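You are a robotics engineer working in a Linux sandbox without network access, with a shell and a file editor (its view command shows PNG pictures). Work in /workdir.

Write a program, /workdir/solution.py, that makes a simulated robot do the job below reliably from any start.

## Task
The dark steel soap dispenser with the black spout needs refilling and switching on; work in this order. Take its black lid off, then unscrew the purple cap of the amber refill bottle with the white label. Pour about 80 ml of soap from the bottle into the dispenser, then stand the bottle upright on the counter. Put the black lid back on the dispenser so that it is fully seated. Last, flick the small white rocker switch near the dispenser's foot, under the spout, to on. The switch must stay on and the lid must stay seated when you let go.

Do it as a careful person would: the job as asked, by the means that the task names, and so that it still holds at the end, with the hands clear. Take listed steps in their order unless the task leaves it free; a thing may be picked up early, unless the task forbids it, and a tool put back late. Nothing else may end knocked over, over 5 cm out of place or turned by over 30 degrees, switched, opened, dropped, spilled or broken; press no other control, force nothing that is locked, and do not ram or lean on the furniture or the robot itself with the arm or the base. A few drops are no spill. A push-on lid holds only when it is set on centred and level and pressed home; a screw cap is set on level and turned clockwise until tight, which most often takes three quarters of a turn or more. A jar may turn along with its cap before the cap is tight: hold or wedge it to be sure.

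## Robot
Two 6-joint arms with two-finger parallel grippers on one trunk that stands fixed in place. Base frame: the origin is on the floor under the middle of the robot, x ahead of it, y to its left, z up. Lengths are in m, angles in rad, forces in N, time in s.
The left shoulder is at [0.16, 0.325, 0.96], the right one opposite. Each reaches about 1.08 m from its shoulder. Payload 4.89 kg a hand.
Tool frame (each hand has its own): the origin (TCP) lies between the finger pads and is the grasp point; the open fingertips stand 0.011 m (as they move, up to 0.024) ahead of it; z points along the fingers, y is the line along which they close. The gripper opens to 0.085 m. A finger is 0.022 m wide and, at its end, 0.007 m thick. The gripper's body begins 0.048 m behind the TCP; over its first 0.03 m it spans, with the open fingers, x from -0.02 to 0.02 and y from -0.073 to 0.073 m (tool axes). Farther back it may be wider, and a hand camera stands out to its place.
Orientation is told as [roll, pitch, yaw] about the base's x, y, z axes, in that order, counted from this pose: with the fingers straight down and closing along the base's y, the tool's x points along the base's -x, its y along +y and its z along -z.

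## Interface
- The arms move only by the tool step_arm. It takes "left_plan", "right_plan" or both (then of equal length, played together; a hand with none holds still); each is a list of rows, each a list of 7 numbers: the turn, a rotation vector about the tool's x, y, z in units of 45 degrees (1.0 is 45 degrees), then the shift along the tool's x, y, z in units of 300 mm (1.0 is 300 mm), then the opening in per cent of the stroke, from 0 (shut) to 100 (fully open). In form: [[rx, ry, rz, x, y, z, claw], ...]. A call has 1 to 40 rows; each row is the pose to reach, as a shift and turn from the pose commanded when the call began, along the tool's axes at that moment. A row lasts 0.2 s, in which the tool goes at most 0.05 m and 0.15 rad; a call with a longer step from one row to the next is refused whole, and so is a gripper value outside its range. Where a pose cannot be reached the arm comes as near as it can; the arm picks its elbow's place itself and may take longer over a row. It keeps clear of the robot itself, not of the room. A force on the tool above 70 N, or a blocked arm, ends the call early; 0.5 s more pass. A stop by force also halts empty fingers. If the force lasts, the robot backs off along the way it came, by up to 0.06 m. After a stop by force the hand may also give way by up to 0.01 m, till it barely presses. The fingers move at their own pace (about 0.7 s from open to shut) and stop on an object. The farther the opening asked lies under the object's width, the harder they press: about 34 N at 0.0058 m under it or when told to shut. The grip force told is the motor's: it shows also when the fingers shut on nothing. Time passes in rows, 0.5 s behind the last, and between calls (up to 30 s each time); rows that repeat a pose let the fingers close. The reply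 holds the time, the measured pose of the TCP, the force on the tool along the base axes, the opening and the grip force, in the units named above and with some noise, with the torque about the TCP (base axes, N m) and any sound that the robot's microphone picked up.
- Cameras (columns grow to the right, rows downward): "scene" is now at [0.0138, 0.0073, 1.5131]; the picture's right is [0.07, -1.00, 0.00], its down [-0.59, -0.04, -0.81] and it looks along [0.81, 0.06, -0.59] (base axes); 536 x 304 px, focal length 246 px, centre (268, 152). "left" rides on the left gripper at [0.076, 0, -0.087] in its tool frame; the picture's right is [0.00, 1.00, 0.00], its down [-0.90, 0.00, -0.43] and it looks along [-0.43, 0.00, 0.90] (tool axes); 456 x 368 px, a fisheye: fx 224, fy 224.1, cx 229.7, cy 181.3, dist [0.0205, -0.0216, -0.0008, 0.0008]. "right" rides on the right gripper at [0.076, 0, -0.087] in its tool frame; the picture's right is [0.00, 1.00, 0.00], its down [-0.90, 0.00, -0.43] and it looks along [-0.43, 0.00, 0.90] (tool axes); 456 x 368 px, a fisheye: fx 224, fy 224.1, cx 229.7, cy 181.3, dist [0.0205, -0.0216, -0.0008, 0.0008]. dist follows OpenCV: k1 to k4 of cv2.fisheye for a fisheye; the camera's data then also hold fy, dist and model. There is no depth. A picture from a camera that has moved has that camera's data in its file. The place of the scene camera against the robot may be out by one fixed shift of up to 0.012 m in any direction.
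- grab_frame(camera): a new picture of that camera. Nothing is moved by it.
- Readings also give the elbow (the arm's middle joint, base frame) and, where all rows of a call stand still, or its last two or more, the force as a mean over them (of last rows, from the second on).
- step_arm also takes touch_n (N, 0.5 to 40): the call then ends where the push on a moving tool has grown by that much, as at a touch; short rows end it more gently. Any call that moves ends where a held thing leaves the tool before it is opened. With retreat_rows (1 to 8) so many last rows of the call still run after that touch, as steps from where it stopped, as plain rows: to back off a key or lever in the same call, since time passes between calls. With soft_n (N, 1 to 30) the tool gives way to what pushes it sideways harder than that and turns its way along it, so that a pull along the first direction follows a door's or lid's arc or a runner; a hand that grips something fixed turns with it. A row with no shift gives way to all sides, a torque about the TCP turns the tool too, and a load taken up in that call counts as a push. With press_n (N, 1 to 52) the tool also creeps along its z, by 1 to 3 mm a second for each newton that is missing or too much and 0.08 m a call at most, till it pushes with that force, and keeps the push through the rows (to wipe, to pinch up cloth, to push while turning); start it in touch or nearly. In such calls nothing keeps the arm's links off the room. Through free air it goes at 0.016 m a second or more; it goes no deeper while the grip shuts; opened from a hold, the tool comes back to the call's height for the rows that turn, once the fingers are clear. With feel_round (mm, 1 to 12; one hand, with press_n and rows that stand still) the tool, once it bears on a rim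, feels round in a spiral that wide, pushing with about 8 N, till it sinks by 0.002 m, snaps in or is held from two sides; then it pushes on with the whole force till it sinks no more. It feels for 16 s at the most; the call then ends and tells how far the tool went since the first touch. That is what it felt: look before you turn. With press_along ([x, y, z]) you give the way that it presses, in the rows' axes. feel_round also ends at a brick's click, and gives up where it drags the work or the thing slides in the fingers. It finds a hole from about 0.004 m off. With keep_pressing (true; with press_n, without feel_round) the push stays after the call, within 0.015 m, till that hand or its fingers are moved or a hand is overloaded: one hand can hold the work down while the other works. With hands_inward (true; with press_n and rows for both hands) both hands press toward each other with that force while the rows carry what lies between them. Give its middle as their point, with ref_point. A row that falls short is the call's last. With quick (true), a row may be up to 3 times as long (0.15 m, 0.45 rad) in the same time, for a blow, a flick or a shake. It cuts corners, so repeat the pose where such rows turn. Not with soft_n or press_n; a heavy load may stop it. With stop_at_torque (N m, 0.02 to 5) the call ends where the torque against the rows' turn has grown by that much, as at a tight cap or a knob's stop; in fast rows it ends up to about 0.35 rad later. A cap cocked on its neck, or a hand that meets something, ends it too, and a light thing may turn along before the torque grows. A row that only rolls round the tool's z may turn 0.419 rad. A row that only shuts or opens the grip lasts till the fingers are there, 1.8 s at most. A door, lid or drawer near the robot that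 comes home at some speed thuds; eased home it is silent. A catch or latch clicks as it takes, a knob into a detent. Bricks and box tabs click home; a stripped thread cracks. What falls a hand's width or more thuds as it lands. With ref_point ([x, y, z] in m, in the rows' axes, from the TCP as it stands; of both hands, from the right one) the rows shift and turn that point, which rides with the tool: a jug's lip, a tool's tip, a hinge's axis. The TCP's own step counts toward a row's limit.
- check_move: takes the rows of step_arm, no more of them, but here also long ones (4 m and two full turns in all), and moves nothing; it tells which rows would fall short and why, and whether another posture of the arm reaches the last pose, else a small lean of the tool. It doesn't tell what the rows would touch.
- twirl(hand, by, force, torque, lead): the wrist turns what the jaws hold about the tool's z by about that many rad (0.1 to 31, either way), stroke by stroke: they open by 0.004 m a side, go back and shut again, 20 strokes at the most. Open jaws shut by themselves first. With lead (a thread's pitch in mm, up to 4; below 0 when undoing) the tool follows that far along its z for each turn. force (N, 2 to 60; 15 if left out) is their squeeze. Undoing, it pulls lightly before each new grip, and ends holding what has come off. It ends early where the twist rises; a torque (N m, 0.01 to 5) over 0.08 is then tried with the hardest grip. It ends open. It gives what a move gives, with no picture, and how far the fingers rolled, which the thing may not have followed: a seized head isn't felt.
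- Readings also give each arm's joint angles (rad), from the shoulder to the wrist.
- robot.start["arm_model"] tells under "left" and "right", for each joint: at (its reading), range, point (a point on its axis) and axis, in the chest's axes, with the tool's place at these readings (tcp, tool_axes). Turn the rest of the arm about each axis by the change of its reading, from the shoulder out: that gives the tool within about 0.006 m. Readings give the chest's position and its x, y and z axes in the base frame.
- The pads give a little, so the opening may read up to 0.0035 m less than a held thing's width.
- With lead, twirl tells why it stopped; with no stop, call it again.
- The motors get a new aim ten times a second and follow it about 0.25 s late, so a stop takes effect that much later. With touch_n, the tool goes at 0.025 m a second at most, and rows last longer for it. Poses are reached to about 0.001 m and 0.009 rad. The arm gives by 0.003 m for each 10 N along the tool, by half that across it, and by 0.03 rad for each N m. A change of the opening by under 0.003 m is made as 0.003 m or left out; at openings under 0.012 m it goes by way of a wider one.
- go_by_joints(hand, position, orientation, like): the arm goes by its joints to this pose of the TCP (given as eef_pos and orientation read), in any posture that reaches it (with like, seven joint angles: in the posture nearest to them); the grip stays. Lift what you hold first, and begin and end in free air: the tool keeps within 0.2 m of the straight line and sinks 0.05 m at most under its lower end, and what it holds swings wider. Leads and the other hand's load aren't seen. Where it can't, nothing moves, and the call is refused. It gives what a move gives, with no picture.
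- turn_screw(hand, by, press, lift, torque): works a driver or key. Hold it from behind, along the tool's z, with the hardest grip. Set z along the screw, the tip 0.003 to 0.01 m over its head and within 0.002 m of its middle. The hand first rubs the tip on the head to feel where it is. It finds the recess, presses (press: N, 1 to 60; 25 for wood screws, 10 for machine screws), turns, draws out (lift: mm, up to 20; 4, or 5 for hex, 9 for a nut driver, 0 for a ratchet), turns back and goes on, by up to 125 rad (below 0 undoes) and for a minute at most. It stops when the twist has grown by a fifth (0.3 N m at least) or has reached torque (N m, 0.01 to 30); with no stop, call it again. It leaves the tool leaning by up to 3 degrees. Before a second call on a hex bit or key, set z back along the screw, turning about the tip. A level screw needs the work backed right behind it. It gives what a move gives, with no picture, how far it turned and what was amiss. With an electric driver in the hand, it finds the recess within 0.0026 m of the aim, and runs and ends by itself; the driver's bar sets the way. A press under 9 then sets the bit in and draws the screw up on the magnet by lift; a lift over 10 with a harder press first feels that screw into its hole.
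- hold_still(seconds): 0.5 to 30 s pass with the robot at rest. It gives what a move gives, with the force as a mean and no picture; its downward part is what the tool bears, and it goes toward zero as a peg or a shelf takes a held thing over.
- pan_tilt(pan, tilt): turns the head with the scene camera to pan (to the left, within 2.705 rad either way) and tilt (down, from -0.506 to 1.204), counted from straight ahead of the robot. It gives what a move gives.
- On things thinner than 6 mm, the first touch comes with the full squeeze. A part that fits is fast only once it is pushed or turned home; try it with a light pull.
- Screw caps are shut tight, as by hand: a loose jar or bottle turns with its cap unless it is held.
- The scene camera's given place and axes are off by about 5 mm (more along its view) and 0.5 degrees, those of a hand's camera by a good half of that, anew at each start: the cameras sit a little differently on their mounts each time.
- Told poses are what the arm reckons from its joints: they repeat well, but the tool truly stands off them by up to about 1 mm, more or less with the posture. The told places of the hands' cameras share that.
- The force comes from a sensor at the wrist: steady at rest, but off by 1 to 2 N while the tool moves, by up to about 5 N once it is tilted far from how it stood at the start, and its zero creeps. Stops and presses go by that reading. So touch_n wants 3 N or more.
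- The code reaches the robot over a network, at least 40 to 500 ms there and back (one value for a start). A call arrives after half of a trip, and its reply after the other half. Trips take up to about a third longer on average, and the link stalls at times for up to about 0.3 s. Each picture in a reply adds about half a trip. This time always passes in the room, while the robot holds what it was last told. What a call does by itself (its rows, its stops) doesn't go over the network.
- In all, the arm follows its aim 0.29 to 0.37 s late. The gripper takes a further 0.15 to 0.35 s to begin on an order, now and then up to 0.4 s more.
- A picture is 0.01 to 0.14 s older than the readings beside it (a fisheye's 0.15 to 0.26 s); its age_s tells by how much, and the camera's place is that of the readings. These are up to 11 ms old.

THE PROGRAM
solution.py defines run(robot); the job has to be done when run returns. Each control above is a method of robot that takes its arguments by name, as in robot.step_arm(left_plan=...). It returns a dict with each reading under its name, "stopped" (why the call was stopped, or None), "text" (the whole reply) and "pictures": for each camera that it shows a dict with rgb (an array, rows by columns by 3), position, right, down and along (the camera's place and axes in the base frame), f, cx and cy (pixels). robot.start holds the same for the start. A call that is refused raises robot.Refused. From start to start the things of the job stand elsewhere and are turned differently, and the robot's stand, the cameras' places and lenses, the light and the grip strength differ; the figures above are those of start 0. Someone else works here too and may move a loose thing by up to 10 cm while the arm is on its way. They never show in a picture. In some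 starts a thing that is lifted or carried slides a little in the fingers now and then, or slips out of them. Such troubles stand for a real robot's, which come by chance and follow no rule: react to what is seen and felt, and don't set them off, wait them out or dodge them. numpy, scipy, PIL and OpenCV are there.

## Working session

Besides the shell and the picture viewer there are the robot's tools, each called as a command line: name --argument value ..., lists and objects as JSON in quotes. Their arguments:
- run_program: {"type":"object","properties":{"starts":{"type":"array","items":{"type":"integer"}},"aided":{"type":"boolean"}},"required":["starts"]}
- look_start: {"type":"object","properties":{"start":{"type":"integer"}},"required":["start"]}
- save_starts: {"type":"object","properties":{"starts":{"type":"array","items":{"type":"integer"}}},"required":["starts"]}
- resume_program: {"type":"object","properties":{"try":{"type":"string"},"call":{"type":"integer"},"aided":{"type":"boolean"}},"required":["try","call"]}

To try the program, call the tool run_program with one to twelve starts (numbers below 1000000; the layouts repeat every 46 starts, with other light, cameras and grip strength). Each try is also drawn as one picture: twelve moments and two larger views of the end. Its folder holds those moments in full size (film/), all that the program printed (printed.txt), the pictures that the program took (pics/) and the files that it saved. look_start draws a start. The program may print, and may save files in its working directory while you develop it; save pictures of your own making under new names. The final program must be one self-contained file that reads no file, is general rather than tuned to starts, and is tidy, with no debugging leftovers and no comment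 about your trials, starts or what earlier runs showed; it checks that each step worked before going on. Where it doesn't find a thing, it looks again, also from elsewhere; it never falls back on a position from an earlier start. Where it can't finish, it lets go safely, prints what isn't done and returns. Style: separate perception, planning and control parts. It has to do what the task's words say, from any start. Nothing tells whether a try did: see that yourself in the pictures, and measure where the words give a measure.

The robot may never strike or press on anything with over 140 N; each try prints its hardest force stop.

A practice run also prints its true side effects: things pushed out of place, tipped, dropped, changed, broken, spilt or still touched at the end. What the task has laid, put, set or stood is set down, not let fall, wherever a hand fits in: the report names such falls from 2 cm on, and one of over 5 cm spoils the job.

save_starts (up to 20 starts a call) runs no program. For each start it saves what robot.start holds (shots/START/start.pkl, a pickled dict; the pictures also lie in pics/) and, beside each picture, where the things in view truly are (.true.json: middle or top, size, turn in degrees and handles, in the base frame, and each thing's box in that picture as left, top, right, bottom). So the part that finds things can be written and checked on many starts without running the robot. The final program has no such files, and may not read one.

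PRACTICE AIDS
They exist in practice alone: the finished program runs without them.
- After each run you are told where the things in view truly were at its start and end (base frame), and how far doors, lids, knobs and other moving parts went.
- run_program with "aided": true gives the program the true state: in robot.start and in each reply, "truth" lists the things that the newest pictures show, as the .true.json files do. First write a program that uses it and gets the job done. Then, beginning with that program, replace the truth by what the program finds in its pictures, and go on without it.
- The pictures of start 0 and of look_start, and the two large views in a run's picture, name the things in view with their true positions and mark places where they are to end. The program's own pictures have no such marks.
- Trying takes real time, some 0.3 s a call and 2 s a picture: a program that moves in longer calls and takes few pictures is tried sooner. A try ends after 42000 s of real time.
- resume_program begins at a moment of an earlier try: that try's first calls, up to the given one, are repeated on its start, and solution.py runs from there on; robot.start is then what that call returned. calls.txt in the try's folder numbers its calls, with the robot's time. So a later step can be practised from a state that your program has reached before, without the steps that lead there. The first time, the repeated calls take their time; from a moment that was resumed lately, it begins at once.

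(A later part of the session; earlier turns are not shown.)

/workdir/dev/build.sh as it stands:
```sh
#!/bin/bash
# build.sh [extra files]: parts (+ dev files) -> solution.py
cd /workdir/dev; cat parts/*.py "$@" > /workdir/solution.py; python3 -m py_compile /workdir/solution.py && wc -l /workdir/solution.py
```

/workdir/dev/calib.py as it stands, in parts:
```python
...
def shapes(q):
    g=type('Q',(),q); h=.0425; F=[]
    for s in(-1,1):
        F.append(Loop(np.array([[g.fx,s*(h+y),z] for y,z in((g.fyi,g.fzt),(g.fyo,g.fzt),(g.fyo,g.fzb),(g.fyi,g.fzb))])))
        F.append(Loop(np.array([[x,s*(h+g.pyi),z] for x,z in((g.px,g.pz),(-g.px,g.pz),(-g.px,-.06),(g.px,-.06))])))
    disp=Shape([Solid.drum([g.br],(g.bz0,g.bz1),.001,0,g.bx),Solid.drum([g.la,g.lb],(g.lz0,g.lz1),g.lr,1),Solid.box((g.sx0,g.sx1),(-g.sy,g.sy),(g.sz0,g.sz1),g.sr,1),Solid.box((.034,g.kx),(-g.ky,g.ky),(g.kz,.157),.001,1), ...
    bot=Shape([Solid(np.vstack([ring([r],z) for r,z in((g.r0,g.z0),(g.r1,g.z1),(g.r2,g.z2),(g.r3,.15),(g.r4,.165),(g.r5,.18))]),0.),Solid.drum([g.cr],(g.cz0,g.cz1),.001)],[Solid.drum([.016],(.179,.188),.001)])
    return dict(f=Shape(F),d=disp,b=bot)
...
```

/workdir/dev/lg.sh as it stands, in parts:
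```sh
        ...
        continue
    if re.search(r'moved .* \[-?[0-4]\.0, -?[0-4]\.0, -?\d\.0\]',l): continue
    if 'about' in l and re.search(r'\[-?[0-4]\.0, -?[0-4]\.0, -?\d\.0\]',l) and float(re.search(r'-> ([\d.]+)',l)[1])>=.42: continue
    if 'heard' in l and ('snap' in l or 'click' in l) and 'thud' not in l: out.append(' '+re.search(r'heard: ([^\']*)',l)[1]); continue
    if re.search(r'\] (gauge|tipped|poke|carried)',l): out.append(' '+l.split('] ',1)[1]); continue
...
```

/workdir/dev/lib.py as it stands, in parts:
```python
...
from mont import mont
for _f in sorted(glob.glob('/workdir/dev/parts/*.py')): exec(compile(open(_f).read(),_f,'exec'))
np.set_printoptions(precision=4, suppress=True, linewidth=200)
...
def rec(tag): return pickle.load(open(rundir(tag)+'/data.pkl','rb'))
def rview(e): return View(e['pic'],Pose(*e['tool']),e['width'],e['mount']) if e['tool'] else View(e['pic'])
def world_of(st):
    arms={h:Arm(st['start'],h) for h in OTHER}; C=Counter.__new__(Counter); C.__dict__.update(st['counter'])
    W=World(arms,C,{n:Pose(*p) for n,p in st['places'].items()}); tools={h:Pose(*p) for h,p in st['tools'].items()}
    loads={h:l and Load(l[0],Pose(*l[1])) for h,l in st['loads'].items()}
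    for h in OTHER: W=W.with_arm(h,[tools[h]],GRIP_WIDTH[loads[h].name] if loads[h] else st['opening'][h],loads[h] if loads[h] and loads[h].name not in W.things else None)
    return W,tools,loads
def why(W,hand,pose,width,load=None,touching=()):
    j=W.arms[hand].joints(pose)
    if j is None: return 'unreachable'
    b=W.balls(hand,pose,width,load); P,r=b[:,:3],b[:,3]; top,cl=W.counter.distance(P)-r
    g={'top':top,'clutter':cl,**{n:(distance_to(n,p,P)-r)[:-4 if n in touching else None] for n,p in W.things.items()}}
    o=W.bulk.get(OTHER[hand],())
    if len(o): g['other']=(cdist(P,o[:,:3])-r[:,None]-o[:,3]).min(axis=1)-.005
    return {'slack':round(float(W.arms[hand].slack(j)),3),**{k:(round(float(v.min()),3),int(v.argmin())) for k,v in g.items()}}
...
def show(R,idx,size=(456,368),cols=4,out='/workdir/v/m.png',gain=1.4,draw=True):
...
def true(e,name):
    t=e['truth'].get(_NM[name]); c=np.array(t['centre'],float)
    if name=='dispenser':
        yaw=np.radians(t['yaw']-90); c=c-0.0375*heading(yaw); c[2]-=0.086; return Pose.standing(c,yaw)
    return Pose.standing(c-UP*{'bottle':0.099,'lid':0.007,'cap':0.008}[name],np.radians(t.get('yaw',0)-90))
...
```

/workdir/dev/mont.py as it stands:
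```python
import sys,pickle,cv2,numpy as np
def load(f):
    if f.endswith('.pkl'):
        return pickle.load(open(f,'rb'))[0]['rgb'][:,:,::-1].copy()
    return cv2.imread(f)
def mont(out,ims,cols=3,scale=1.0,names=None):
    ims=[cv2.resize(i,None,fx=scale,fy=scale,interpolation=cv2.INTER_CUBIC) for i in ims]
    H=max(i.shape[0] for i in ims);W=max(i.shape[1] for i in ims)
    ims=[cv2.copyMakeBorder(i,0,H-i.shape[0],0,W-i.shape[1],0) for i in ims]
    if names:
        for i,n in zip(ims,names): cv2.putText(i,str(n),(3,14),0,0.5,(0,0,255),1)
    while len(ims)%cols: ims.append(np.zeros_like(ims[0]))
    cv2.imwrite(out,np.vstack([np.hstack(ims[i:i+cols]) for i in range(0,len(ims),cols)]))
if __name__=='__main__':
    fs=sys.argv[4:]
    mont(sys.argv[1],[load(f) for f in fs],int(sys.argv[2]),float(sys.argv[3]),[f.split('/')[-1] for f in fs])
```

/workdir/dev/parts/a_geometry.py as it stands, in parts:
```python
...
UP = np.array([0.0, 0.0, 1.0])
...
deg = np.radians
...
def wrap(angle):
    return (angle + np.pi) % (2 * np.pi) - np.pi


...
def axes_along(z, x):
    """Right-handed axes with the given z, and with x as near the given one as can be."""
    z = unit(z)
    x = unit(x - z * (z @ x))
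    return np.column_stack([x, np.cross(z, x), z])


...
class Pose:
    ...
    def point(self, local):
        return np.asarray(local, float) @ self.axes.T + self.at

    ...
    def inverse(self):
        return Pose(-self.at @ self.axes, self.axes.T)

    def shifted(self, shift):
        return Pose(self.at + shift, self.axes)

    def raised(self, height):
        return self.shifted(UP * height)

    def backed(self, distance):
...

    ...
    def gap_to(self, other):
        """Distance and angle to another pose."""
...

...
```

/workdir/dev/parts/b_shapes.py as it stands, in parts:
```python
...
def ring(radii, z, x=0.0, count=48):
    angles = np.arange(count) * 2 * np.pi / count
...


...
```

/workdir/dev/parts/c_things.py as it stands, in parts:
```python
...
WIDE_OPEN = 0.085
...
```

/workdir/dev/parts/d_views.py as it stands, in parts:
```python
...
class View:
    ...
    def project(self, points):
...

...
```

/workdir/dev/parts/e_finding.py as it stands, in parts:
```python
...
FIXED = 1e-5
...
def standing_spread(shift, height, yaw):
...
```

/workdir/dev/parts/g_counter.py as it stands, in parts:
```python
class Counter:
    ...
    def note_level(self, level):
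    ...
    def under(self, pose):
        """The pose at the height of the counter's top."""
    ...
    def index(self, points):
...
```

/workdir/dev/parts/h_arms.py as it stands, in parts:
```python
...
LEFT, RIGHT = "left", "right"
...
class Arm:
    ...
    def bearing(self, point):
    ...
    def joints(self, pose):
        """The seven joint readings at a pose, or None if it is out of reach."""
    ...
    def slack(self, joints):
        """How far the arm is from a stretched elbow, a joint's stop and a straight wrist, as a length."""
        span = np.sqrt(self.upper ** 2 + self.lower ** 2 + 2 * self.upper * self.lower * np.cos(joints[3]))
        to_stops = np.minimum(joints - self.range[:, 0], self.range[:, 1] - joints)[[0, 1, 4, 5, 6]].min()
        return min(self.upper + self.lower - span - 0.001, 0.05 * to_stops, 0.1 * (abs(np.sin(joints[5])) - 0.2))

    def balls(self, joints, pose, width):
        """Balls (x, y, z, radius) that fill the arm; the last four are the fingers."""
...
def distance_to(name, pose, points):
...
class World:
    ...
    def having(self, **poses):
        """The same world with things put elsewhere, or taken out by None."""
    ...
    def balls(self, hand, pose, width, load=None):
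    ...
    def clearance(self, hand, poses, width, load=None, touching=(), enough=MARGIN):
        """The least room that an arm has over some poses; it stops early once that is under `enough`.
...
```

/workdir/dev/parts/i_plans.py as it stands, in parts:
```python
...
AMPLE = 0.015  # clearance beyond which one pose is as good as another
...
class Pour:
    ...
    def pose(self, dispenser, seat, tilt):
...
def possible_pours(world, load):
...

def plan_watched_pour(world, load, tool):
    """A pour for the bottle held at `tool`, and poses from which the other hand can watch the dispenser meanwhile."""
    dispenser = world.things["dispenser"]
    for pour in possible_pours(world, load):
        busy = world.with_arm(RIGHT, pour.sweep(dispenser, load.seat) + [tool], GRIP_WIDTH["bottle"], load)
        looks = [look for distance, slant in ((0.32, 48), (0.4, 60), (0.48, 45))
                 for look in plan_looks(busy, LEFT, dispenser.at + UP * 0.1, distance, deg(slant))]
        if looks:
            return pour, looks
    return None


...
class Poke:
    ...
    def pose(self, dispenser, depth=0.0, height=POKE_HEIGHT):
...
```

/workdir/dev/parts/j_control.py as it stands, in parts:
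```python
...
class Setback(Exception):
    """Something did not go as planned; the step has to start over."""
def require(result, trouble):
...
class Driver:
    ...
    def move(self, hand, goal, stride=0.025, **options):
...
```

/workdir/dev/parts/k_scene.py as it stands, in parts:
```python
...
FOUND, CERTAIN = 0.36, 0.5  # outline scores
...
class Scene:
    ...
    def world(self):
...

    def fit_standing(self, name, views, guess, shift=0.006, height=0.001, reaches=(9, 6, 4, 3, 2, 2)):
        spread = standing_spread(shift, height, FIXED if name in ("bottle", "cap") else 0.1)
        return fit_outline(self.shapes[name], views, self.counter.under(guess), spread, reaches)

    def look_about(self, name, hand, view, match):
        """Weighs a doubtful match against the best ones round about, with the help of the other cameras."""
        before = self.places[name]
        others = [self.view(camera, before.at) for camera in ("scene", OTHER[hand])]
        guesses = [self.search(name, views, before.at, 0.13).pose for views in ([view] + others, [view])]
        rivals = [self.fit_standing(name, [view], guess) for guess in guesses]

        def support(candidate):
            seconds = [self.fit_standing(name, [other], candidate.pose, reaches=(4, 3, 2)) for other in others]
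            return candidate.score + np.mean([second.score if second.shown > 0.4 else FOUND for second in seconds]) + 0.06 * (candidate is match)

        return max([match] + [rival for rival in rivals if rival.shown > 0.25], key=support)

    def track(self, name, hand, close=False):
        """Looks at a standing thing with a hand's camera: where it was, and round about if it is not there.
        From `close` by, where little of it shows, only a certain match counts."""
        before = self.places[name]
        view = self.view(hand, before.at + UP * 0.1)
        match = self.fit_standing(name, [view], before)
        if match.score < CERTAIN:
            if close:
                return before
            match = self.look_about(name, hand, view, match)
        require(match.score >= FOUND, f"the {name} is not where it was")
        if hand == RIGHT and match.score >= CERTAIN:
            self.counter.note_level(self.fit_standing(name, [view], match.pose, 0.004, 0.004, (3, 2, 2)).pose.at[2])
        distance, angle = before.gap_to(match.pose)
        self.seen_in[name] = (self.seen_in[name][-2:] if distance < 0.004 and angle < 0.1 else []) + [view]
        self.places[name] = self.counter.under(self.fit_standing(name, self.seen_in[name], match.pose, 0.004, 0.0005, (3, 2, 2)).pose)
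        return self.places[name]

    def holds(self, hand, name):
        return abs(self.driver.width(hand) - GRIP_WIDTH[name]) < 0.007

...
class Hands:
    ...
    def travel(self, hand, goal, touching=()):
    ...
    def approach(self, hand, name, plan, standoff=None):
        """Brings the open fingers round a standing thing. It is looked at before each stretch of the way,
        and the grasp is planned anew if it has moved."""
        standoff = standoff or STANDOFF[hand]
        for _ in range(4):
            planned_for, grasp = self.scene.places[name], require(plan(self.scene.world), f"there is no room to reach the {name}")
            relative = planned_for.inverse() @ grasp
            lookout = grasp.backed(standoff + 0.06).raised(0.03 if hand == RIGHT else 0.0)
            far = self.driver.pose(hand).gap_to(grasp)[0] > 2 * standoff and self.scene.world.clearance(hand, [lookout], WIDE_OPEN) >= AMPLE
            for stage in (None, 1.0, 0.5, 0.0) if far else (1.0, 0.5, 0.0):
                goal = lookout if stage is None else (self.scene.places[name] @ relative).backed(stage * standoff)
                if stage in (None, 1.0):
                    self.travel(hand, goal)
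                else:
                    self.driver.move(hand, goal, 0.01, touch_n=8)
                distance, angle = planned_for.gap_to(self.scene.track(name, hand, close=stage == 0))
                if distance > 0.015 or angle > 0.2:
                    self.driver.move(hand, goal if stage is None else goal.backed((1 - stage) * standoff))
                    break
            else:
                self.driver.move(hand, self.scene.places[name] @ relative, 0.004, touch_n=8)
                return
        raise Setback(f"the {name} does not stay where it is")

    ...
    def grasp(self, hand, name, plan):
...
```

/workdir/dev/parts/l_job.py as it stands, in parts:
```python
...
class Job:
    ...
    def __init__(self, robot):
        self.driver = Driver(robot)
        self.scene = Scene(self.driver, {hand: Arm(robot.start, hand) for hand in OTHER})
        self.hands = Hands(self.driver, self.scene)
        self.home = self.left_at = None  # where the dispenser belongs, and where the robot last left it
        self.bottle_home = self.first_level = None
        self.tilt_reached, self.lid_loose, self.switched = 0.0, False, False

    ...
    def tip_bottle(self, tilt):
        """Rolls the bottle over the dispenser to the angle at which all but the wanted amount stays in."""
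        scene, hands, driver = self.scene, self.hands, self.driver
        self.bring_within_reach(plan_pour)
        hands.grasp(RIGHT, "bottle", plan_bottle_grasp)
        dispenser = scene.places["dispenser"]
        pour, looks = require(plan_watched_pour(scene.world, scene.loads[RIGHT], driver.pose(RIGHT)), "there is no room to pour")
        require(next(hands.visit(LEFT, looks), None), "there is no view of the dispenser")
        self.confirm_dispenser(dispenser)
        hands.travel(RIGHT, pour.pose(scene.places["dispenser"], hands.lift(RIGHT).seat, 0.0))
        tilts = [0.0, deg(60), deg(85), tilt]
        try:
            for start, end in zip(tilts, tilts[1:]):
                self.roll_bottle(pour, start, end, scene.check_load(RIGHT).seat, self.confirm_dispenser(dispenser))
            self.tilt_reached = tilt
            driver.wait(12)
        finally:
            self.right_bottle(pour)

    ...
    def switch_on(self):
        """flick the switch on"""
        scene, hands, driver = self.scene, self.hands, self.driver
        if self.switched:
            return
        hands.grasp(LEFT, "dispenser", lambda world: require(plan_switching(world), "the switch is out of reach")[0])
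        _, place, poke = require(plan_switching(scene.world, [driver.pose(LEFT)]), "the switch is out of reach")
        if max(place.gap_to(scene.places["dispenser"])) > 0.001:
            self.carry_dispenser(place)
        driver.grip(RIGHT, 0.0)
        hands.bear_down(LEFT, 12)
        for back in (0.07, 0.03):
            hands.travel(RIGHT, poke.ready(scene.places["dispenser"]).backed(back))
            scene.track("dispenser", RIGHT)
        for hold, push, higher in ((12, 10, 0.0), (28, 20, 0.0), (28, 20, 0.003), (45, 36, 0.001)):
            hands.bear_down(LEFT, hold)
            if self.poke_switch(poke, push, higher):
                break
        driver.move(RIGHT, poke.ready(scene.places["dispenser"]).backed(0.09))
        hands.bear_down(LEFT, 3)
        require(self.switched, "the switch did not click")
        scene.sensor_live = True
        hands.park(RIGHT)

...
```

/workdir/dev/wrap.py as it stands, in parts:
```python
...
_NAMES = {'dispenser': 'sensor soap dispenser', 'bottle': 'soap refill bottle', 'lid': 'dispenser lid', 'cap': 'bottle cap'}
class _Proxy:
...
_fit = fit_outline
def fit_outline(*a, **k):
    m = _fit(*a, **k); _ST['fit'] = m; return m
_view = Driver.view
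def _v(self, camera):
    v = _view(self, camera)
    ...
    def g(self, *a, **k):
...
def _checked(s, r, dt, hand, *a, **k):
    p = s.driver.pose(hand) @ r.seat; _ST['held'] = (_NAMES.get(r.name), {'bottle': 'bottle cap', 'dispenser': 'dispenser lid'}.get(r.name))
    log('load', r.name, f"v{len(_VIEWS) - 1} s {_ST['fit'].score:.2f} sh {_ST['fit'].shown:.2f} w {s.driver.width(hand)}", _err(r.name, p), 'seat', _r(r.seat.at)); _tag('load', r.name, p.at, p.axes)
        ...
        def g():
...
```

run_program --starts '[1,2,5,6,9,10]' --aided true

```text
start 1: the program ran to its end; ended at 430 s after 197 calls; force stops 0; side effects: none; picture: runs/025_start1/film.png
truly, at the start (base frame, m): sensor soap dispenser middle [0.812, 0.047, 0.961], turned 5.0 degrees; soap refill bottle middle [0.736, -0.115, 0.974], turned -24.0 degrees; counter top [1.03, -0.38, 0.875], turned -180.0 degrees; bottle cap middle [0.736, -0.115, 1.068], turned -24.0 degrees
truly, at the end (base frame, m): sensor soap dispenser middle [0.812, 0.048, 0.961], turned 4.0 degrees; soap refill bottle middle [0.738, -0.155, 0.974], turned -27.0 degrees; counter top [1.03, -0.38, 0.875], turned -180.0 degrees; dispenser lid middle [0.81, 0.085, 1.032], turned 7.0 degrees; water jug middle [0.832, 0.428, 0.945], turned 20.0 degrees; bottle cap middle [0.718, 0.165, 0.883], turned -83.0 degrees
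truly, parts that move: care chest top drawer slides from 0 (shut) to 360 (open) mm: 0 at the start, 0 to 0 on the way, 0 at the end; dispenser switch turns from -9 (shut) to 9 (open) degrees: -9 at the start, -9 to 9 on the way, 9 at the end; care chest middle drawer slides from 0 (shut) to 360 (open) mm: 0 at the start, 0 to 0 on the way, 0 at the end; roller switch turns from -9 (shut) to 9 (open) degrees: -9 at the start, -9 to -9 on the way, -9 at the end; hair dryer switch slides from 0 (shut) to 22 (open) mm: 0 at the start, 0 to 0 on the way, 0 at the end; jet button slides from 0 (shut) to 3 (open) mm: -0 at the start, -0 to -0 on the way, -0 at the end; flosser dial turns from 0 (shut) to 160 (open) degrees: 0 at the start, 0 to 0 on the way, 0 at the end; makeup chest top drawer slides from 0 (shut) to 360 (open) mm: 0 at the start, 0 to 0 on the way, 0 at the end

start 2: the program ran to its end; ended at 388 s after 203 calls; force stops 0; side effects: none; picture: runs/025_start2/film.png
truly, at the start (base frame, m): sensor soap dispenser middle [0.71, 0.143, 0.961], turned -73.0 degrees; soap refill bottle middle [0.674, -0.039, 0.974], turned 5.0 degrees; counter top [0.98, -0.38, 0.875], turned -180.0 degrees; bottle cap middle [0.674, -0.039, 1.068], turned 5.0 degrees
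truly, at the end (base frame, m): sensor soap dispenser middle [0.711, 0.143, 0.961], turned -72.0 degrees; soap refill bottle middle [0.797, -0.037, 0.974], turned 1.0 degrees; counter top [0.98, -0.38, 0.875], turned -180.0 degrees; dispenser switch middle [0.707, 0.142, 0.905], turned to 9.0 degrees (shut -9.0, open 9.0); dispenser lid middle [0.747, 0.155, 1.032], turned -72.0 degrees; water jug middle [0.782, 0.428, 0.945], turned 20.0 degrees; silver ring middle [0.916, -0.428, 0.882], turned 180.0 degrees
truly, parts that move: dispenser switch turns from -9 (shut) to 9 (open) degrees: -9 at the start, -9 to 9 on the way, 9 at the end; care chest top drawer slides from 0 (shut) to 360 (open) mm: 0 at the start, 0 to 0 on the way, 0 at the end; makeup chest top drawer slides from 0 (shut) to 360 (open) mm: 0 at the start, 0 to 0 on the way, 0 at the end; roller switch turns from -9 (shut) to 9 (open) degrees: -9 at the start, -9 to -9 on the way, -9 at the end; care chest middle drawer slides from 0 (shut) to 360 (open) mm: 0 at the start, 0 to 0 on the way, 0 at the end; hair dryer switch slides from 0 (shut) to 22 (open) mm: 0 at the start, 0 to 0 on the way, 0 at the end; flosser dial turns from 0 (shut) to 160 (open) degrees: 0 at the start, 0 to 0 on the way, 0 at the end; makeup chest middle drawer slides from 0 (shut) to 360 (open) mm: 0 at the start, 0 to 0 on the way, 0 at the end

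start 5: the program ran to its end; ended at 355 s after 203 calls; force stops 0; side effects: none; picture: runs/025_start5/film.png
truly, at the start (base frame, m): sensor soap dispenser middle [0.843, 0.248, 0.961], turned -32.0 degrees; soap refill bottle middle [0.783, -0.023, 0.974], turned -174.0 degrees; counter top [1.03, -0.33, 0.875], turned 180.0 degrees; bottle cap middle [0.783, -0.023, 1.068], turned -174.0 degrees
truly, at the end (base frame, m): sensor soap dispenser middle [0.841, 0.243, 0.961], turned -30.0 degrees; soap refill bottle middle [0.783, -0.023, 0.974], turned -175.0 degrees; counter top [1.03, -0.33, 0.875], turned 180.0 degrees; dispenser lid middle [0.859, 0.275, 1.032], turned -29.0 degrees; water jug middle [0.832, 0.478, 0.945], turned 20.0 degrees
truly, parts that move: care chest top drawer slides from 0 (shut) to 360 (open) mm: 0 at the start, 0 to 0 on the way, 0 at the end; care chest middle drawer slides from 0 (shut) to 360 (open) mm: 0 at the start, 0 to 0 on the way, 0 at the end; flosser dial turns from 0 (shut) to 160 (open) degrees: 0 at the start, 0 to 0 on the way, 0 at the end; hair dryer switch slides from 0 (shut) to 22 (open) mm: 0 at the start, 0 to 0 on the way, 0 at the end; dispenser switch turns from -9 (shut) to 9 (open) degrees: -9 at the start, -9 to 9 on the way, 9 at the end; makeup chest top drawer slides from 0 (shut) to 360 (open) mm: 0 at the start, 0 to 0 on the way, 0 at the end; roller switch turns from -9 (shut) to 9 (open) degrees: -9 at the start, -9 to -9 on the way, -9 at the end; makeup chest middle drawer slides from 0 (shut) to 360 (open) mm: 0 at the start, 0 to 0 on the way, 0 at the end

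start 6: the program ran to its end; ended at 471 s after 287 calls; force stops 0; side effects: none; picture: runs/025_start6/film.png
truly, at the start (base frame, m): sensor soap dispenser middle [0.854, 0.026, 0.961], turned 32.0 degrees; soap refill bottle middle [0.701, -0.107, 0.974], turned -4.0 degrees; counter top [1.03, -0.33, 0.875], turned -180.0 degrees; bottle cap middle [0.701, -0.107, 1.068], turned -4.0 degrees
truly, at the end (base frame, m): sensor soap dispenser middle [0.855, 0.027, 0.961], turned 32.0 degrees; soap refill bottle middle [0.769, -0.068, 0.974], turned -47.0 degrees; counter top [1.03, -0.33, 0.875], turned -180.0 degrees; water jug middle [0.832, 0.478, 0.945], turned 20.0 degrees; bottle cap middle [0.7, 0.114, 0.883], turned -22.0 degrees; dispenser lid middle [0.811, 0.196, 0.882], turned 32.0 degrees
truly, parts that move: makeup chest top drawer slides from 0 (shut) to 360 (open) mm: 0 at the start, 0 to 0 on the way, 0 at the end; roller switch turns from -9 (shut) to 9 (open) degrees: -9 at the start, -9 to -9 on the way, -9 at the end; care chest top drawer slides from 0 (shut) to 360 (open) mm: 0 at the start, 0 to 0 on the way, 0 at the end; makeup chest middle drawer slides from 0 (shut) to 360 (open) mm: 0 at the start, 0 to 0 on the way, 0 at the end; care chest middle drawer slides from 0 (shut) to 360 (open) mm: 0 at the start, 0 to 0 on the way, 0 at the end; roller set lid turns from 0 (shut) to 100 (open) degrees: -0 at the start, -0 to -0 on the way, -0 at the end; hair dryer switch slides from 0 (shut) to 22 (open) mm: 0 at the start, 0 to 0 on the way, 0 at the end; flosser dial turns from 0 (shut) to 160 (open) degrees: 0 at the start, 0 to 0 on the way, 0 at the end
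Stopped: the right hand fell short of its goal. Not done: pour the soap and stand the bottle on the counter; put the lid back on; flick the switch on; leave the dispenser where it stood, with the hands clear.

start 9: the program ran to its end; ended at 401 s after 202 calls; force stops 0; side effects: none; picture: runs/025_start9/film.png
truly, at the start (base frame, m): sensor soap dispenser middle [0.814, 0.197, 0.961], turned -179.0 degrees; soap refill bottle middle [0.722, -0.293, 0.974], turned -33.0 degrees; counter top [1.03, -0.33, 0.875], turned -180.0 degrees; bottle cap middle [0.722, -0.293, 1.068], turned -33.0 degrees
truly, at the end (base frame, m): sensor soap dispenser middle [0.819, 0.194, 0.961], turned 176.0 degrees; soap refill bottle middle [0.716, -0.293, 0.974], turned -34.0 degrees; counter top [1.03, -0.33, 0.875], turned -180.0 degrees; dispenser lid middle [0.816, 0.157, 1.032], turned 176.0 degrees; water jug middle [0.832, 0.478, 0.945], turned 20.0 degrees; bottle cap middle [0.699, 0.125, 0.883], turned -35.0 degrees
truly, parts that move: care chest top drawer slides from 0 (shut) to 360 (open) mm: 0 at the start, 0 to 0 on the way, 0 at the end; care chest middle drawer slides from 0 (shut) to 360 (open) mm: 0 at the start, 0 to 0 on the way, 0 at the end; roller switch turns from -9 (shut) to 9 (open) degrees: -9 at the start, -9 to -9 on the way, -9 at the end; hair dryer switch slides from 0 (shut) to 22 (open) mm: 0 at the start, 0 to 0 on the way, 0 at the end; jet button slides from 0 (shut) to 3 (open) mm: -0 at the start, -0 to -0 on the way, -0 at the end; dispenser switch turns from -9 (shut) to 9 (open) degrees: -9 at the start, -9 to 9 on the way, 9 at the end; flosser dial turns from 0 (shut) to 160 (open) degrees: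 0 at the start, 0 to 0 on the way, 0 at the end; makeup chest top drawer slides from 0 (shut) to 360 (open) mm: 0 at the start, 0 to 0 on the way, 0 at the end

start 10: the program ran to its end; ended at 389 s after 208 calls; force stops 0; side effects: none; picture: runs/025_start10/film.png
truly, at the start (base frame, m): sensor soap dispenser middle [0.882, 0.229, 0.961], turned -16.0 degrees; soap refill bottle middle [0.897, -0.245, 0.974], turned 163.0 degrees; counter top [1.08, -0.33, 0.875], turned -180.0 degrees
truly, at the end (base frame, m): sensor soap dispenser middle [0.882, 0.231, 0.961], turned -16.0 degrees; soap refill bottle middle [0.896, -0.244, 0.974], turned 163.0 degrees; counter top [1.08, -0.33, 0.875], turned -180.0 degrees; dispenser lid middle [0.892, 0.267, 1.032], turned -17.0 degrees; bottle cap middle [0.758, 0.375, 0.883], turned 120.0 degrees; water jug middle [0.882, 0.478, 0.945], turned 20.0 degrees
truly, parts that move: care chest top drawer slides from 0 (shut) to 360 (open) mm: 0 at the start, 0 to 0 on the way, 0 at the end; jet button slides from 0 (shut) to 3 (open) mm: -0 at the start, -0 to -0 on the way, -0 at the end; flosser dial turns from 0 (shut) to 160 (open) degrees: 0 at the start, 0 to 0 on the way, 0 at the end; hair dryer switch slides from 0 (shut) to 22 (open) mm: 0 at the start, 0 to 0 on the way, 0 at the end; care chest middle drawer slides from 0 (shut) to 360 (open) mm: 0 at the start, 0 to 0 on the way, 0 at the end; dispenser switch turns from -9 (shut) to 9 (open) degrees: -9 at the start, -9 to 9 on the way, 9 at the end; makeup chest top drawer slides from 0 (shut) to 360 (open) mm: 0 at the start, 0 to 0 on the way, 0 at the end; makeup chest middle drawer slides from 0 (shut) to 360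 (open) mm: 0 at the start, 0 to 0 on the way, 0 at the end
```

```bash
cd /workdir/dev; ./lg.sh 025
```

```text
#### 025_start1
|find_t@0|take_l@12
[14 33] track dispenser right v5 s 0.43 sh 1.00 err [4.2, -0.3, -2.1] yaw -1.8 lean 0.0
[18 39] track dispenser right v7 s 0.37 sh 0.98 err [1.9, -1.1, -1.7] yaw 0.7 lean 0.0
[20 43] track dispenser right v8 s 0.29 sh 0.84 err [0.9, -1.8, -1.7] yaw -6.2 lean 0.0
[21 43] moved bottle cap [3.0, 5.0, 0.0] -24.0 -24.0
[24 51] track dispenser left v9 s 0.38 sh 0.83 err [0.1, -0.5, -1.7] yaw 0.0 lean 0.0
[33 65] moved dispenser lid [0.0, 0.0, 35.0] 4.0 4.0
[43 87] moved bottle cap [-6.0, -1.0, -1.0] -24.0 -24.0|unscre@44 gauge 33.5 5.6 v23
[62 131] track bottle right v24 s 0.66 sh 1.00 err [4.6, -1.3, -1.7] yaw lean 0.0|pour_s@92
[99 222] track dispenser left v39 s 0.67 sh 0.88 err [2.4, -3.5, -1.7] yaw 1.1 lean 0.0
[102 228] track dispenser left v41 s 0.67 sh 0.75 err [2.3, -3.5, -1.7] yaw 1.2 lean 0.0
[105 232] track dispenser left v43 s 0.69 sh 0.60 err [2.2, -3.4, -1.7] yaw 1.6 lean 0.0 tipped 121.1 gauge 16.7 0.8 v52|seat_l@133 snap|switch@169
[184 398] track dispenser right v69 s 0.35 sh 0.69 err [1.2, -1.6, -1.6] yaw -4.4 lean 0.0 click poke -68.0 10 0.0 True|put_di@193
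[196 426] track dispenser left v70 s 0.30 sh 0.74 err [1.4, -1.2, -1.6] yaw -0.7 lean 0.0
#### 025_start10
|find_t@0|take_l@12 carried disp to [-31.0, -59.0, 0.0] 45.0
[53 90] moved dispenser lid [1.0, 0.0, 35.0] 30.0 30.0|unscre@64 gauge 33.4 9.3 v23|pour_s@98 tipped 121.6 gauge 15.3 0.9 v47|seat_l@130 snap|switch@168 click poke -68.0 10 0.0 True|put_di@189 carried disp to [-1.0, -2.0, 0.0] 0.0
#### 025_start2
|find_t@0|take_l@12
[50 81] moved dispenser lid [0.0, 1.0, 35.0] -73.0 -73.0|unscre@62 gauge 34.2 6.3 v26|pour_s@104 tipped 118.9 gauge 10.8 1.6 v53|seat_l@141 snap|switch@177 click poke 58.0 10 0.0 True|put_di@199
#### 025_start5
|find_t@0|take_l@12
[24 42] track dispenser left v9 s 0.31 sh 0.66 err [-1.2, 0.8, -3.0] yaw 0.5 lean 0.0 carried disp to [-58.0, -30.0, 0.0] 2.0
[55 89] moved dispenser lid [0.0, 0.0, 35.0] -29.0 -29.0|unscre@66 gauge 33.3 14.2 v25|pour_s@102 tipped 122.2 gauge 14.3 1.0 v50|seat_l@134 snap|switch@172 click poke -58.0 10 0.0 True|put_di@194 carried disp to [0.0, 0.0, 0.0] 0.0
#### 025_start6
|find_t@0|take_l@12
[50 80] moved dispenser lid [0.0, 0.0, 35.0] 32.0 32.0|unscre@61 gauge 32.3 7.6 v27|pour_s@103
[107 203] load bottle v41 s 0.39 sh 0.55 w 0.064 err [-0.4, 0.6, 0.9] yaw lean 0.0 seat [-99.5, 0.0, 8.7]
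[114 217] SETBACK the right hand fell short of its goal ['pour_soap', 'tip_bottle', 'roll_bottle', 'follow']
[130 245] find dispenser True s 0.72 err [-2.0, 0.5, 0.4] yaw 0.7 lean 0.0
[136 252] find bottle True s 0.76 err [-0.7, 0.3, 0.4] yaw lean 0.0
[142 258] find lid True s 0.79 err [-2.1, 0.7, 0.4] yaw 2.7 lean 0.0
[148 264] find cap True s 0.84 err [0.1, -0.2, 0.4] yaw lean 0.0
[148 264] recovered|pour_s@148
[169 296] SETBACK the right hand fell short of its goal ['pour_soap', 'tip_bottle', 'roll_bottle', 'follow']
[185 324] find dispenser True s 0.71 err [-2.2, 0.6, 0.3] yaw 1.0 lean 0.0
[191 332] find bottle True s 0.78 err [-0.3, 0.7, 0.3] yaw lean 0.0
[197 337] find lid True s 0.78 err [-2.5, 0.9, 0.3] yaw -179.3 lean 0.0
[203 343] find cap True s 0.84 err [-0.4, -0.8, 0.3] yaw lean 0.0
[203 343] recovered|pour_s@203
[224 375] SETBACK the right hand fell short of its goal ['pour_soap', 'tip_bottle', 'roll_bottle', 'follow']
[240 404] find dispenser True s 0.71 err [-2.5, 0.8, 0.3] yaw 0.8 lean 0.0
[246 411] find bottle True s 0.77 err [-0.4, -0.1, 0.3] yaw lean 0.0
[252 417] find lid True s 0.77 err [-2.4, 0.7, 0.3] yaw 179.2 lean 0.0
[258 423] find cap True s 0.82 err [-0.1, -0.4, 0.3] yaw lean 0.0
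[258 423] recovered|pour_s@258
[279 456] SETBACK the right hand fell short of its goal ['pour_soap', 'tip_bottle', 'roll_bottle', 'follow']
#### 025_start9
|find_t@0|take_l@12
[33 58] moved dispenser lid [0.0, -1.0, 34.0] -179.0 -179.0|unscre@44 gauge 32.3 9.6 v21|pour_s@88
[100 208] load bottle v40 s 0.44 sh 0.35 w 0.0612 err [4.7, -0.8, 1.8] yaw lean 85.4 seat [-106.6, 2.0, 12.3] tipped 125.0
[107 236] load bottle v42 s 0.50 sh 0.34 w 0.0612 err [4.7, -0.2, -1.5] yaw lean 0.2 seat [-106.6, 2.0, 12.3] gauge 1.0 0.0 v49|seat_l@127 snap|switch@165 carried disp to [0.0, 0.0, 0.0] 15.0 click poke 78.0 10 0.0 True|put_di@193 carried disp to [0.0, 0.0, 0.0] 0.0
```

```bash
cd /workdir/dev; ls /workdir/runs/025_start6 | head -20; grep -E "^ *(11[0-6]) " /workdir/runs/025_start6/calls.txt | cut -c1-200; cat > /tmp/a.py <<'E'
exec(open('/workdir/dev/lib.py').read())
R=rec('025_start6'); st=[s for n,k,s in R['states'] if k=='pour_soap'][0]
W,tools,loads=world_of(st); pour,looks=plan_watched_pour(W,loads[RIGHT],tools[RIGHT]); d=W.things['dispenser']; print(pour,np.degrees(W.arms[RIGHT].bearing(d.at)),d.at)
st2=[s for n,k,s in R['states'] if k=='setback'][0]; W2,t2,l2=world_of(st2); W2=W2.having(bottle=None)
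for t in (0,20,40,60,70,85,100,120):
    p=pour.pose(d,loads[RIGHT].seat,deg(t)); w=why(W2,RIGHT,p,.063,loads[RIGHT]); print(t,np.degrees(W.arms[RIGHT].joints(p)).round(0),w['slack'],w['other'])
R=rec('025_start1'); st=[s for n,k,s in R['states'] if k=='take_lid_off'][0]; W,tools,loads=world_of(st)
e=R['views'][8]; p=Pose(*e['tool']); print(why(W,RIGHT,p,.085,None,['dispenser']), why(W.having(bottle=true(R['views'][2],'bottle')),RIGHT,p,.085)['bottle'], np.degrees(W.arms[RIGHT].joints(p)).round(0), p.at, W.things['bottle'].at)
b=W.balls(RIGHT,p,.085); g=distance_to('bottle',W.things['bottle'],b[:,:3])-b[:,3]; k=np.argsort(g)[:4]; print(k,g[k],b[k])
show(R,[5,7,9,69,70,39],cols=3,size=(400,322))
E
python3 /tmp/a.py
```

```text
calls.txt
data.pkl
film
film.png
log.txt
pics
printed.txt
solution.py
110 206.3 s grab_frame
111 209.8 s step_arm
112 211.2 s step_arm
113 213.3 s hold_still
114 216.9 s step_arm
115 219.6 s step_arm
116 219.8 s grab_frame
Pour(azimuth=np.float64(-0.4945509657959908), side=1, rise=0.0) 31.664316905770992 [0.8348 0.058  0.8755]
0 [  32.   47.    0.   60.    7. -150.    9.] 0.018 (0.145, 26)
20 [  32.   47.    0.   59.    6. -152.  -11.] 0.016 (0.138, 38)
40 [  32.   47.    0.   57.    6. -153.  -32.] 0.014 (0.112, 38)
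60 [  34.   54.    0.   45.    2. -156.  -54.] 0.012 (0.062, 38)
70 [  34.   55.    0.   41.    2. -157.  -66.] 0.011 (0.051, 38)
85 [  34.   53.    0.   44.    6. -157.  -84.] 0.011 (0.058, 38)
100 [  34.   52.    0.   44.    8. -157. -102.] 0.011 (0.059, 38)
120 [  35.   52.    0.   40.    8. -157. -125.] 0.011 (0.057, 38)
{'slack': 0.057, 'top': (0.04, 23), 'clutter': (0.113, 34), 'bottle': (0.015, 8), 'dispenser': (0.015, 30), 'other': (0.302, 12)} (0.01, 8) [ 22.  47.   0.  69.  18. -78.  -2.] [0.8107 0.0797 0.9414] [ 0.7411 -0.1146  0.8733]
[8 7 5 9] [0.0147 0.0168 0.0207 0.0242] [[ 0.6602 -0.136   1.0746  0.047 ]
 [ 0.6721 -0.1655  1.0746  0.047 ]
 [ 0.6747 -0.1718  1.0746  0.045 ]
 [ 0.6483 -0.1065  1.0746  0.047 ]]
```

View /workdir/v/m.png

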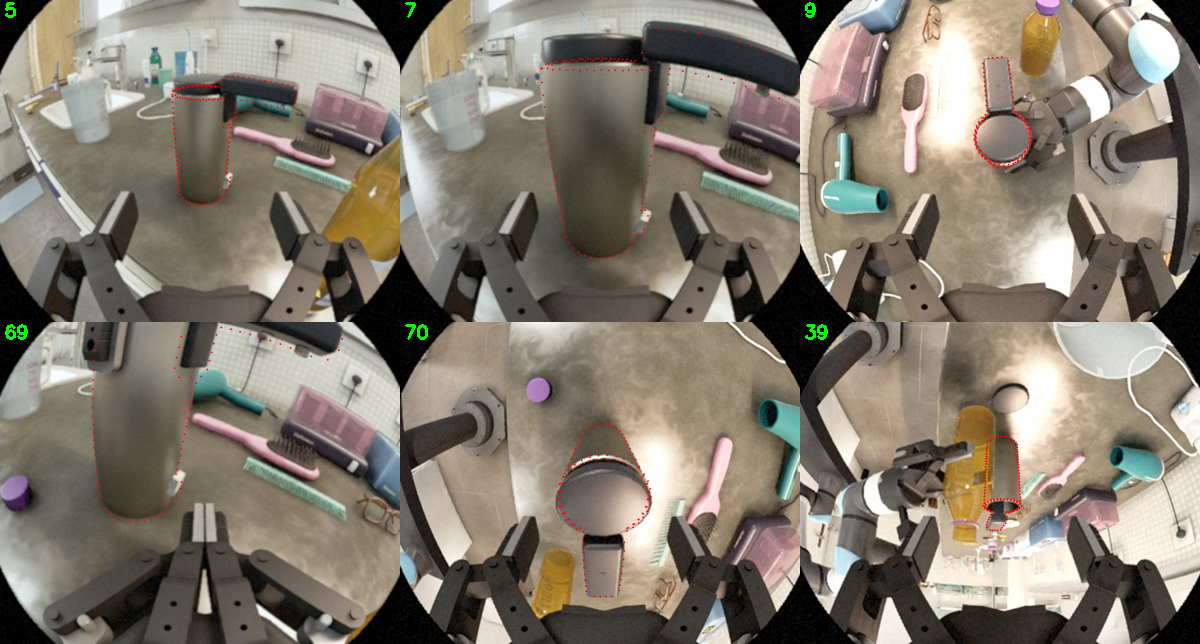

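```bash
cd /workdir/dev; ls /workdir/runs/025_start1/film; cat > /tmp/a.py <<'E'
exec(open('/workdir/dev/lib.py').read())
R=rec('025_start1'); st=[s for n,k,s in R['states'] if k=='take_lid_off'][0]; W,tools,loads=world_of(st)
p=Pose(*R['views'][8]['tool']); b=W.balls(RIGHT,p,.072)[:24]
print([(i,e['camera']) for i,e in enumerate(R['views'][:20])])
ims=[]
for i in (9,10):
    v=rview(R['views'][i]); im=cv2.resize((255*(v.rgb[...,::-1]/255.)**(1/1.4)).astype(np.uint8),None,fx=3,fy=3,interpolation=cv2.INTER_CUBIC)
    for *c,r in b[[0,3,4,5,6,8,11,12,17,18,23]]:
        off=np.array(c)-v.eye
        rim=Pose(np.array(c),axes_along(off,v.axes[:,0])).point(ring([r],0.,count=32))
        cv2.polylines(im,[np.round(v.project(rim)*3+1).astype(np.int32)],True,(0,255,0))
    ims.append(im[:600,650:])
cv2.imwrite('/workdir/v/m.png',np.hstack(ims))
E
python3 /tmp/a.py
```

```text
00_0s.png
01_21s.png
02_45s.png
03_62s.png
04_90s.png
05_110s.png
06_141s.png
07_190s.png
08_250s.png
09_298s.png
10_373s.png
11_430s.png
[(0, 'left'), (1, 'left'), (2, 'right'), (3, 'right'), (4, 'scene'), (5, 'right'), (6, 'right'), (7, 'right'), (8, 'right'), (9, 'left'), (10, 'left'), (11, 'left'), (12, 'left'), (13, 'left'), (14, 'left'), (15, 'left'), (16, 'left'), (17, 'right'), (18, 'right'), (19, 'right')]
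```

View /workdir/v/m.png

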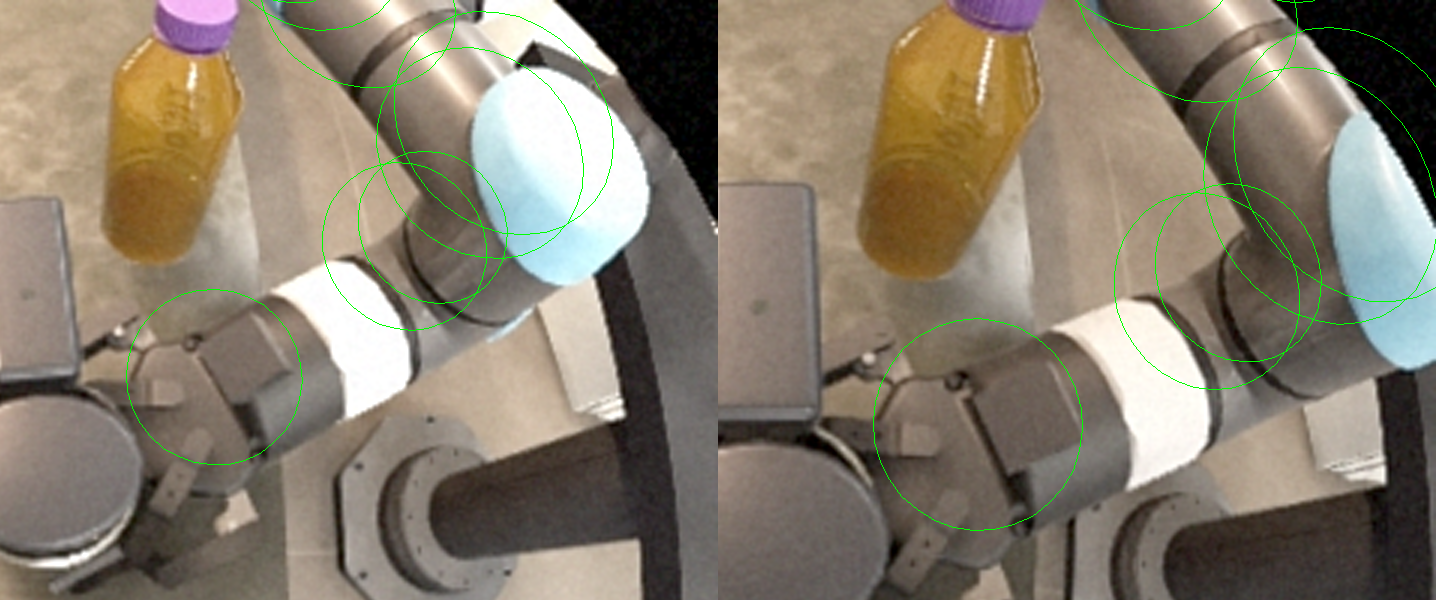

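```bash
cd /workdir/dev; cat > ed.py <<'E'
def sub(f,a,b,n=1):
    import glob
    f=glob.glob('/workdir/dev/parts/'+f+'_*.py')[0] if len(f)==1 else f
    s=open(f).read(); assert s.count(a)>=1,(f,a)
    if n==1: assert s.count(a)==1,(f,a,s.count(a))
    open(f,'w').write(s.replace(a,b))
def cut(f,a,b,new):
    import glob
    f=glob.glob('/workdir/dev/parts/'+f+'_*.py')[0] if len(f)==1 else f
    s=open(f).read(); i=s.index(a); j=s.index(b,i+1) if b else len(s); open(f,'w').write(s[:i]+new+s[j:])
E
python3 - <<'E'
exec(open('/workdir/dev/ed.py').read())
cut('k','    def fit_standing(','    def look_about(','''    def fit_standing(self, name, views, guess, reaches=(9, 6, 4, 3, 2, 2), height=0.001, turning=True):
        spread = standing_spread(0.006, height, 0.1 if turning and name in ("dispenser", "lid") else FIXED)
        return fit_outline(self.shapes[name], views, self.counter.under(guess), spread, reaches)

''')
cut('k','    def track(','    def holds(','''    def track(self, name, hand, close=False):
        """Looks at a standing thing with a hand's camera: where it was, and round about if it is not there.
        From `close` by, where little of it shows, only a clear match near its known place counts."""
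        before, turning = self.places[name], hand == LEFT or not close
        view = self.view(hand, before.at + UP * 0.1)
        match = self.fit_standing(name, [view], before, turning=turning)
        if close and (match.score < (FOUND + CERTAIN) / 2 or before.gap_to(match.pose)[0] > 0.01):
            return before
        if match.score < CERTAIN and not close:
            match = self.look_about(name, hand, view, match)
        require(match.score >= FOUND, f"the {name} is not where it was")
        distance, angle = before.gap_to(self.counter.under(match.pose))
        self.seen_in[name] = (self.seen_in[name][-2:] if distance < 0.004 and angle < 0.1 else []) + [view]
        refined = self.fit_standing(name, self.seen_in[name], match.pose, (4, 3, 2, 2), 0.003, turning).pose
        if hand == RIGHT and match.score >= CERTAIN:
            self.counter.note_level(refined.at[2])
        self.places[name] = self.counter.under(refined)
        return self.places[name]

''')
cut('k','            relative = planned_for.inverse() @ grasp','        raise Setback(f"the {name} does not stay','''
            def aim():
                """The grasp as it goes with the thing; one from the side need not turn with it."""
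                now = self.scene.places[name]
                return now @ planned_for.inverse() @ grasp if hand == LEFT else grasp.shifted(now.at - planned_for.at)

            lookout = grasp.backed(standoff + 0.06).raised(0.03 if hand == RIGHT else 0.0)
            far = self.driver.pose(hand).gap_to(grasp)[0] > 2 * standoff and self.scene.world.clearance(hand, [lookout], WIDE_OPEN) >= AMPLE
            for stage in (None, 1.0, 0.5, 0.0) if far else (1.0, 0.5, 0.0):
                goal = lookout if stage is None else aim().backed(stage * standoff)
                if stage in (None, 1.0):
                    self.travel(hand, goal)
                else:
                    self.driver.move(hand, goal, 0.01, touch_n=8)
                distance, angle = planned_for.gap_to(self.scene.track(name, hand, close=stage == 0))
                if distance > 0.012 or angle > 0.2:
                    self.driver.move(hand, goal if stage is None else goal.backed((1 - stage) * standoff))
                    break
            else:
                self.driver.move(hand, aim(), 0.004, touch_n=8)
                return
''')
sub('l','''            scene.track("dispenser", RIGHT)
        for hold''','''            scene.track("dispenser", RIGHT, close=True)
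        for hold''')
sub('h','''        """How far the arm is from a stretched elbow, a joint's stop and a straight wrist, as a length."""''','''        """How far the arm is from a stretched elbow, a joint's stop, and a straight or folded wrist, as a length."""''')
sub('h','0.1 * (abs(np.sin(joints[5])) - 0.2))','0.1 * (abs(joints[5]) - deg(12)), 0.1 * (deg(143) - abs(joints[5])))')
sub('i','''def plan_watched_pour(world, load, tool):
    """A pour for the bottle held at `tool`, and poses from which the other hand can watch the dispenser meanwhile."""
    dispenser = world.things["dispenser"]
    for pour in possible_pours(world, load):''','''def plan_watched_pour(world, load, tool, passed_over=0):
    """A pour for the bottle held at `tool`, and poses from which the other hand can watch the dispenser meanwhile.
    The first few pours may be `passed_over` until the others have been considered."""
    dispenser, pours = world.things["dispenser"], list(possible_pours(world, load))
    for pour in pours[passed_over:] + pours[:passed_over]:''')
sub('l','''        pour, looks = require(plan_watched_pour(scene.world, scene.loads[RIGHT], driver.pose(RIGHT)), "there is no room to pour")
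''','''        plan = plan_watched_pour(scene.world, scene.loads[RIGHT], driver.pose(RIGHT), self.pours_failed)
        pour, looks = require(plan, "there is no room to pour")
        self.pours_failed += 1
''')
sub('l','''            self.tilt_reached = tilt
''','''            self.tilt_reached, self.pours_failed = tilt, self.pours_failed - 1
''')
sub('l','self.tilt_reached, self.lid_loose, self.switched = 0.0, False, False','self.tilt_reached, self.pours_failed = 0.0, 0\n        self.lid_loose = self.switched = False')
sub('/workdir/dev/wrap.py','''    m = _fit(*a, **k); _ST['fit'] = m; return m''','''    m = _fit(*a, **k)
    if len(a[1]) == 1 and (len(a) < 5 or len(a[4]) != 4) or 'fit' not in _ST: _ST['fit'] = m
    return m''')
sub('/workdir/dev/wrap.py',"_ST['held'] = (_NAMES.get(r.name)","_ST['held'] = (_NAMES.get(r.name)")
sub('/workdir/dev/lg.sh',r"-?\d\.0\]',l): continue"+"\n    if 'about'",r"-?\d\.0\]|moved dispenser lid \[-?[01]\.0, -?[01]\.0, 3\d\.0\]',l): continue"+"\n    if 'about'")
E
./build.sh wrap.py
```

```text
2100 /workdir/solution.py
```

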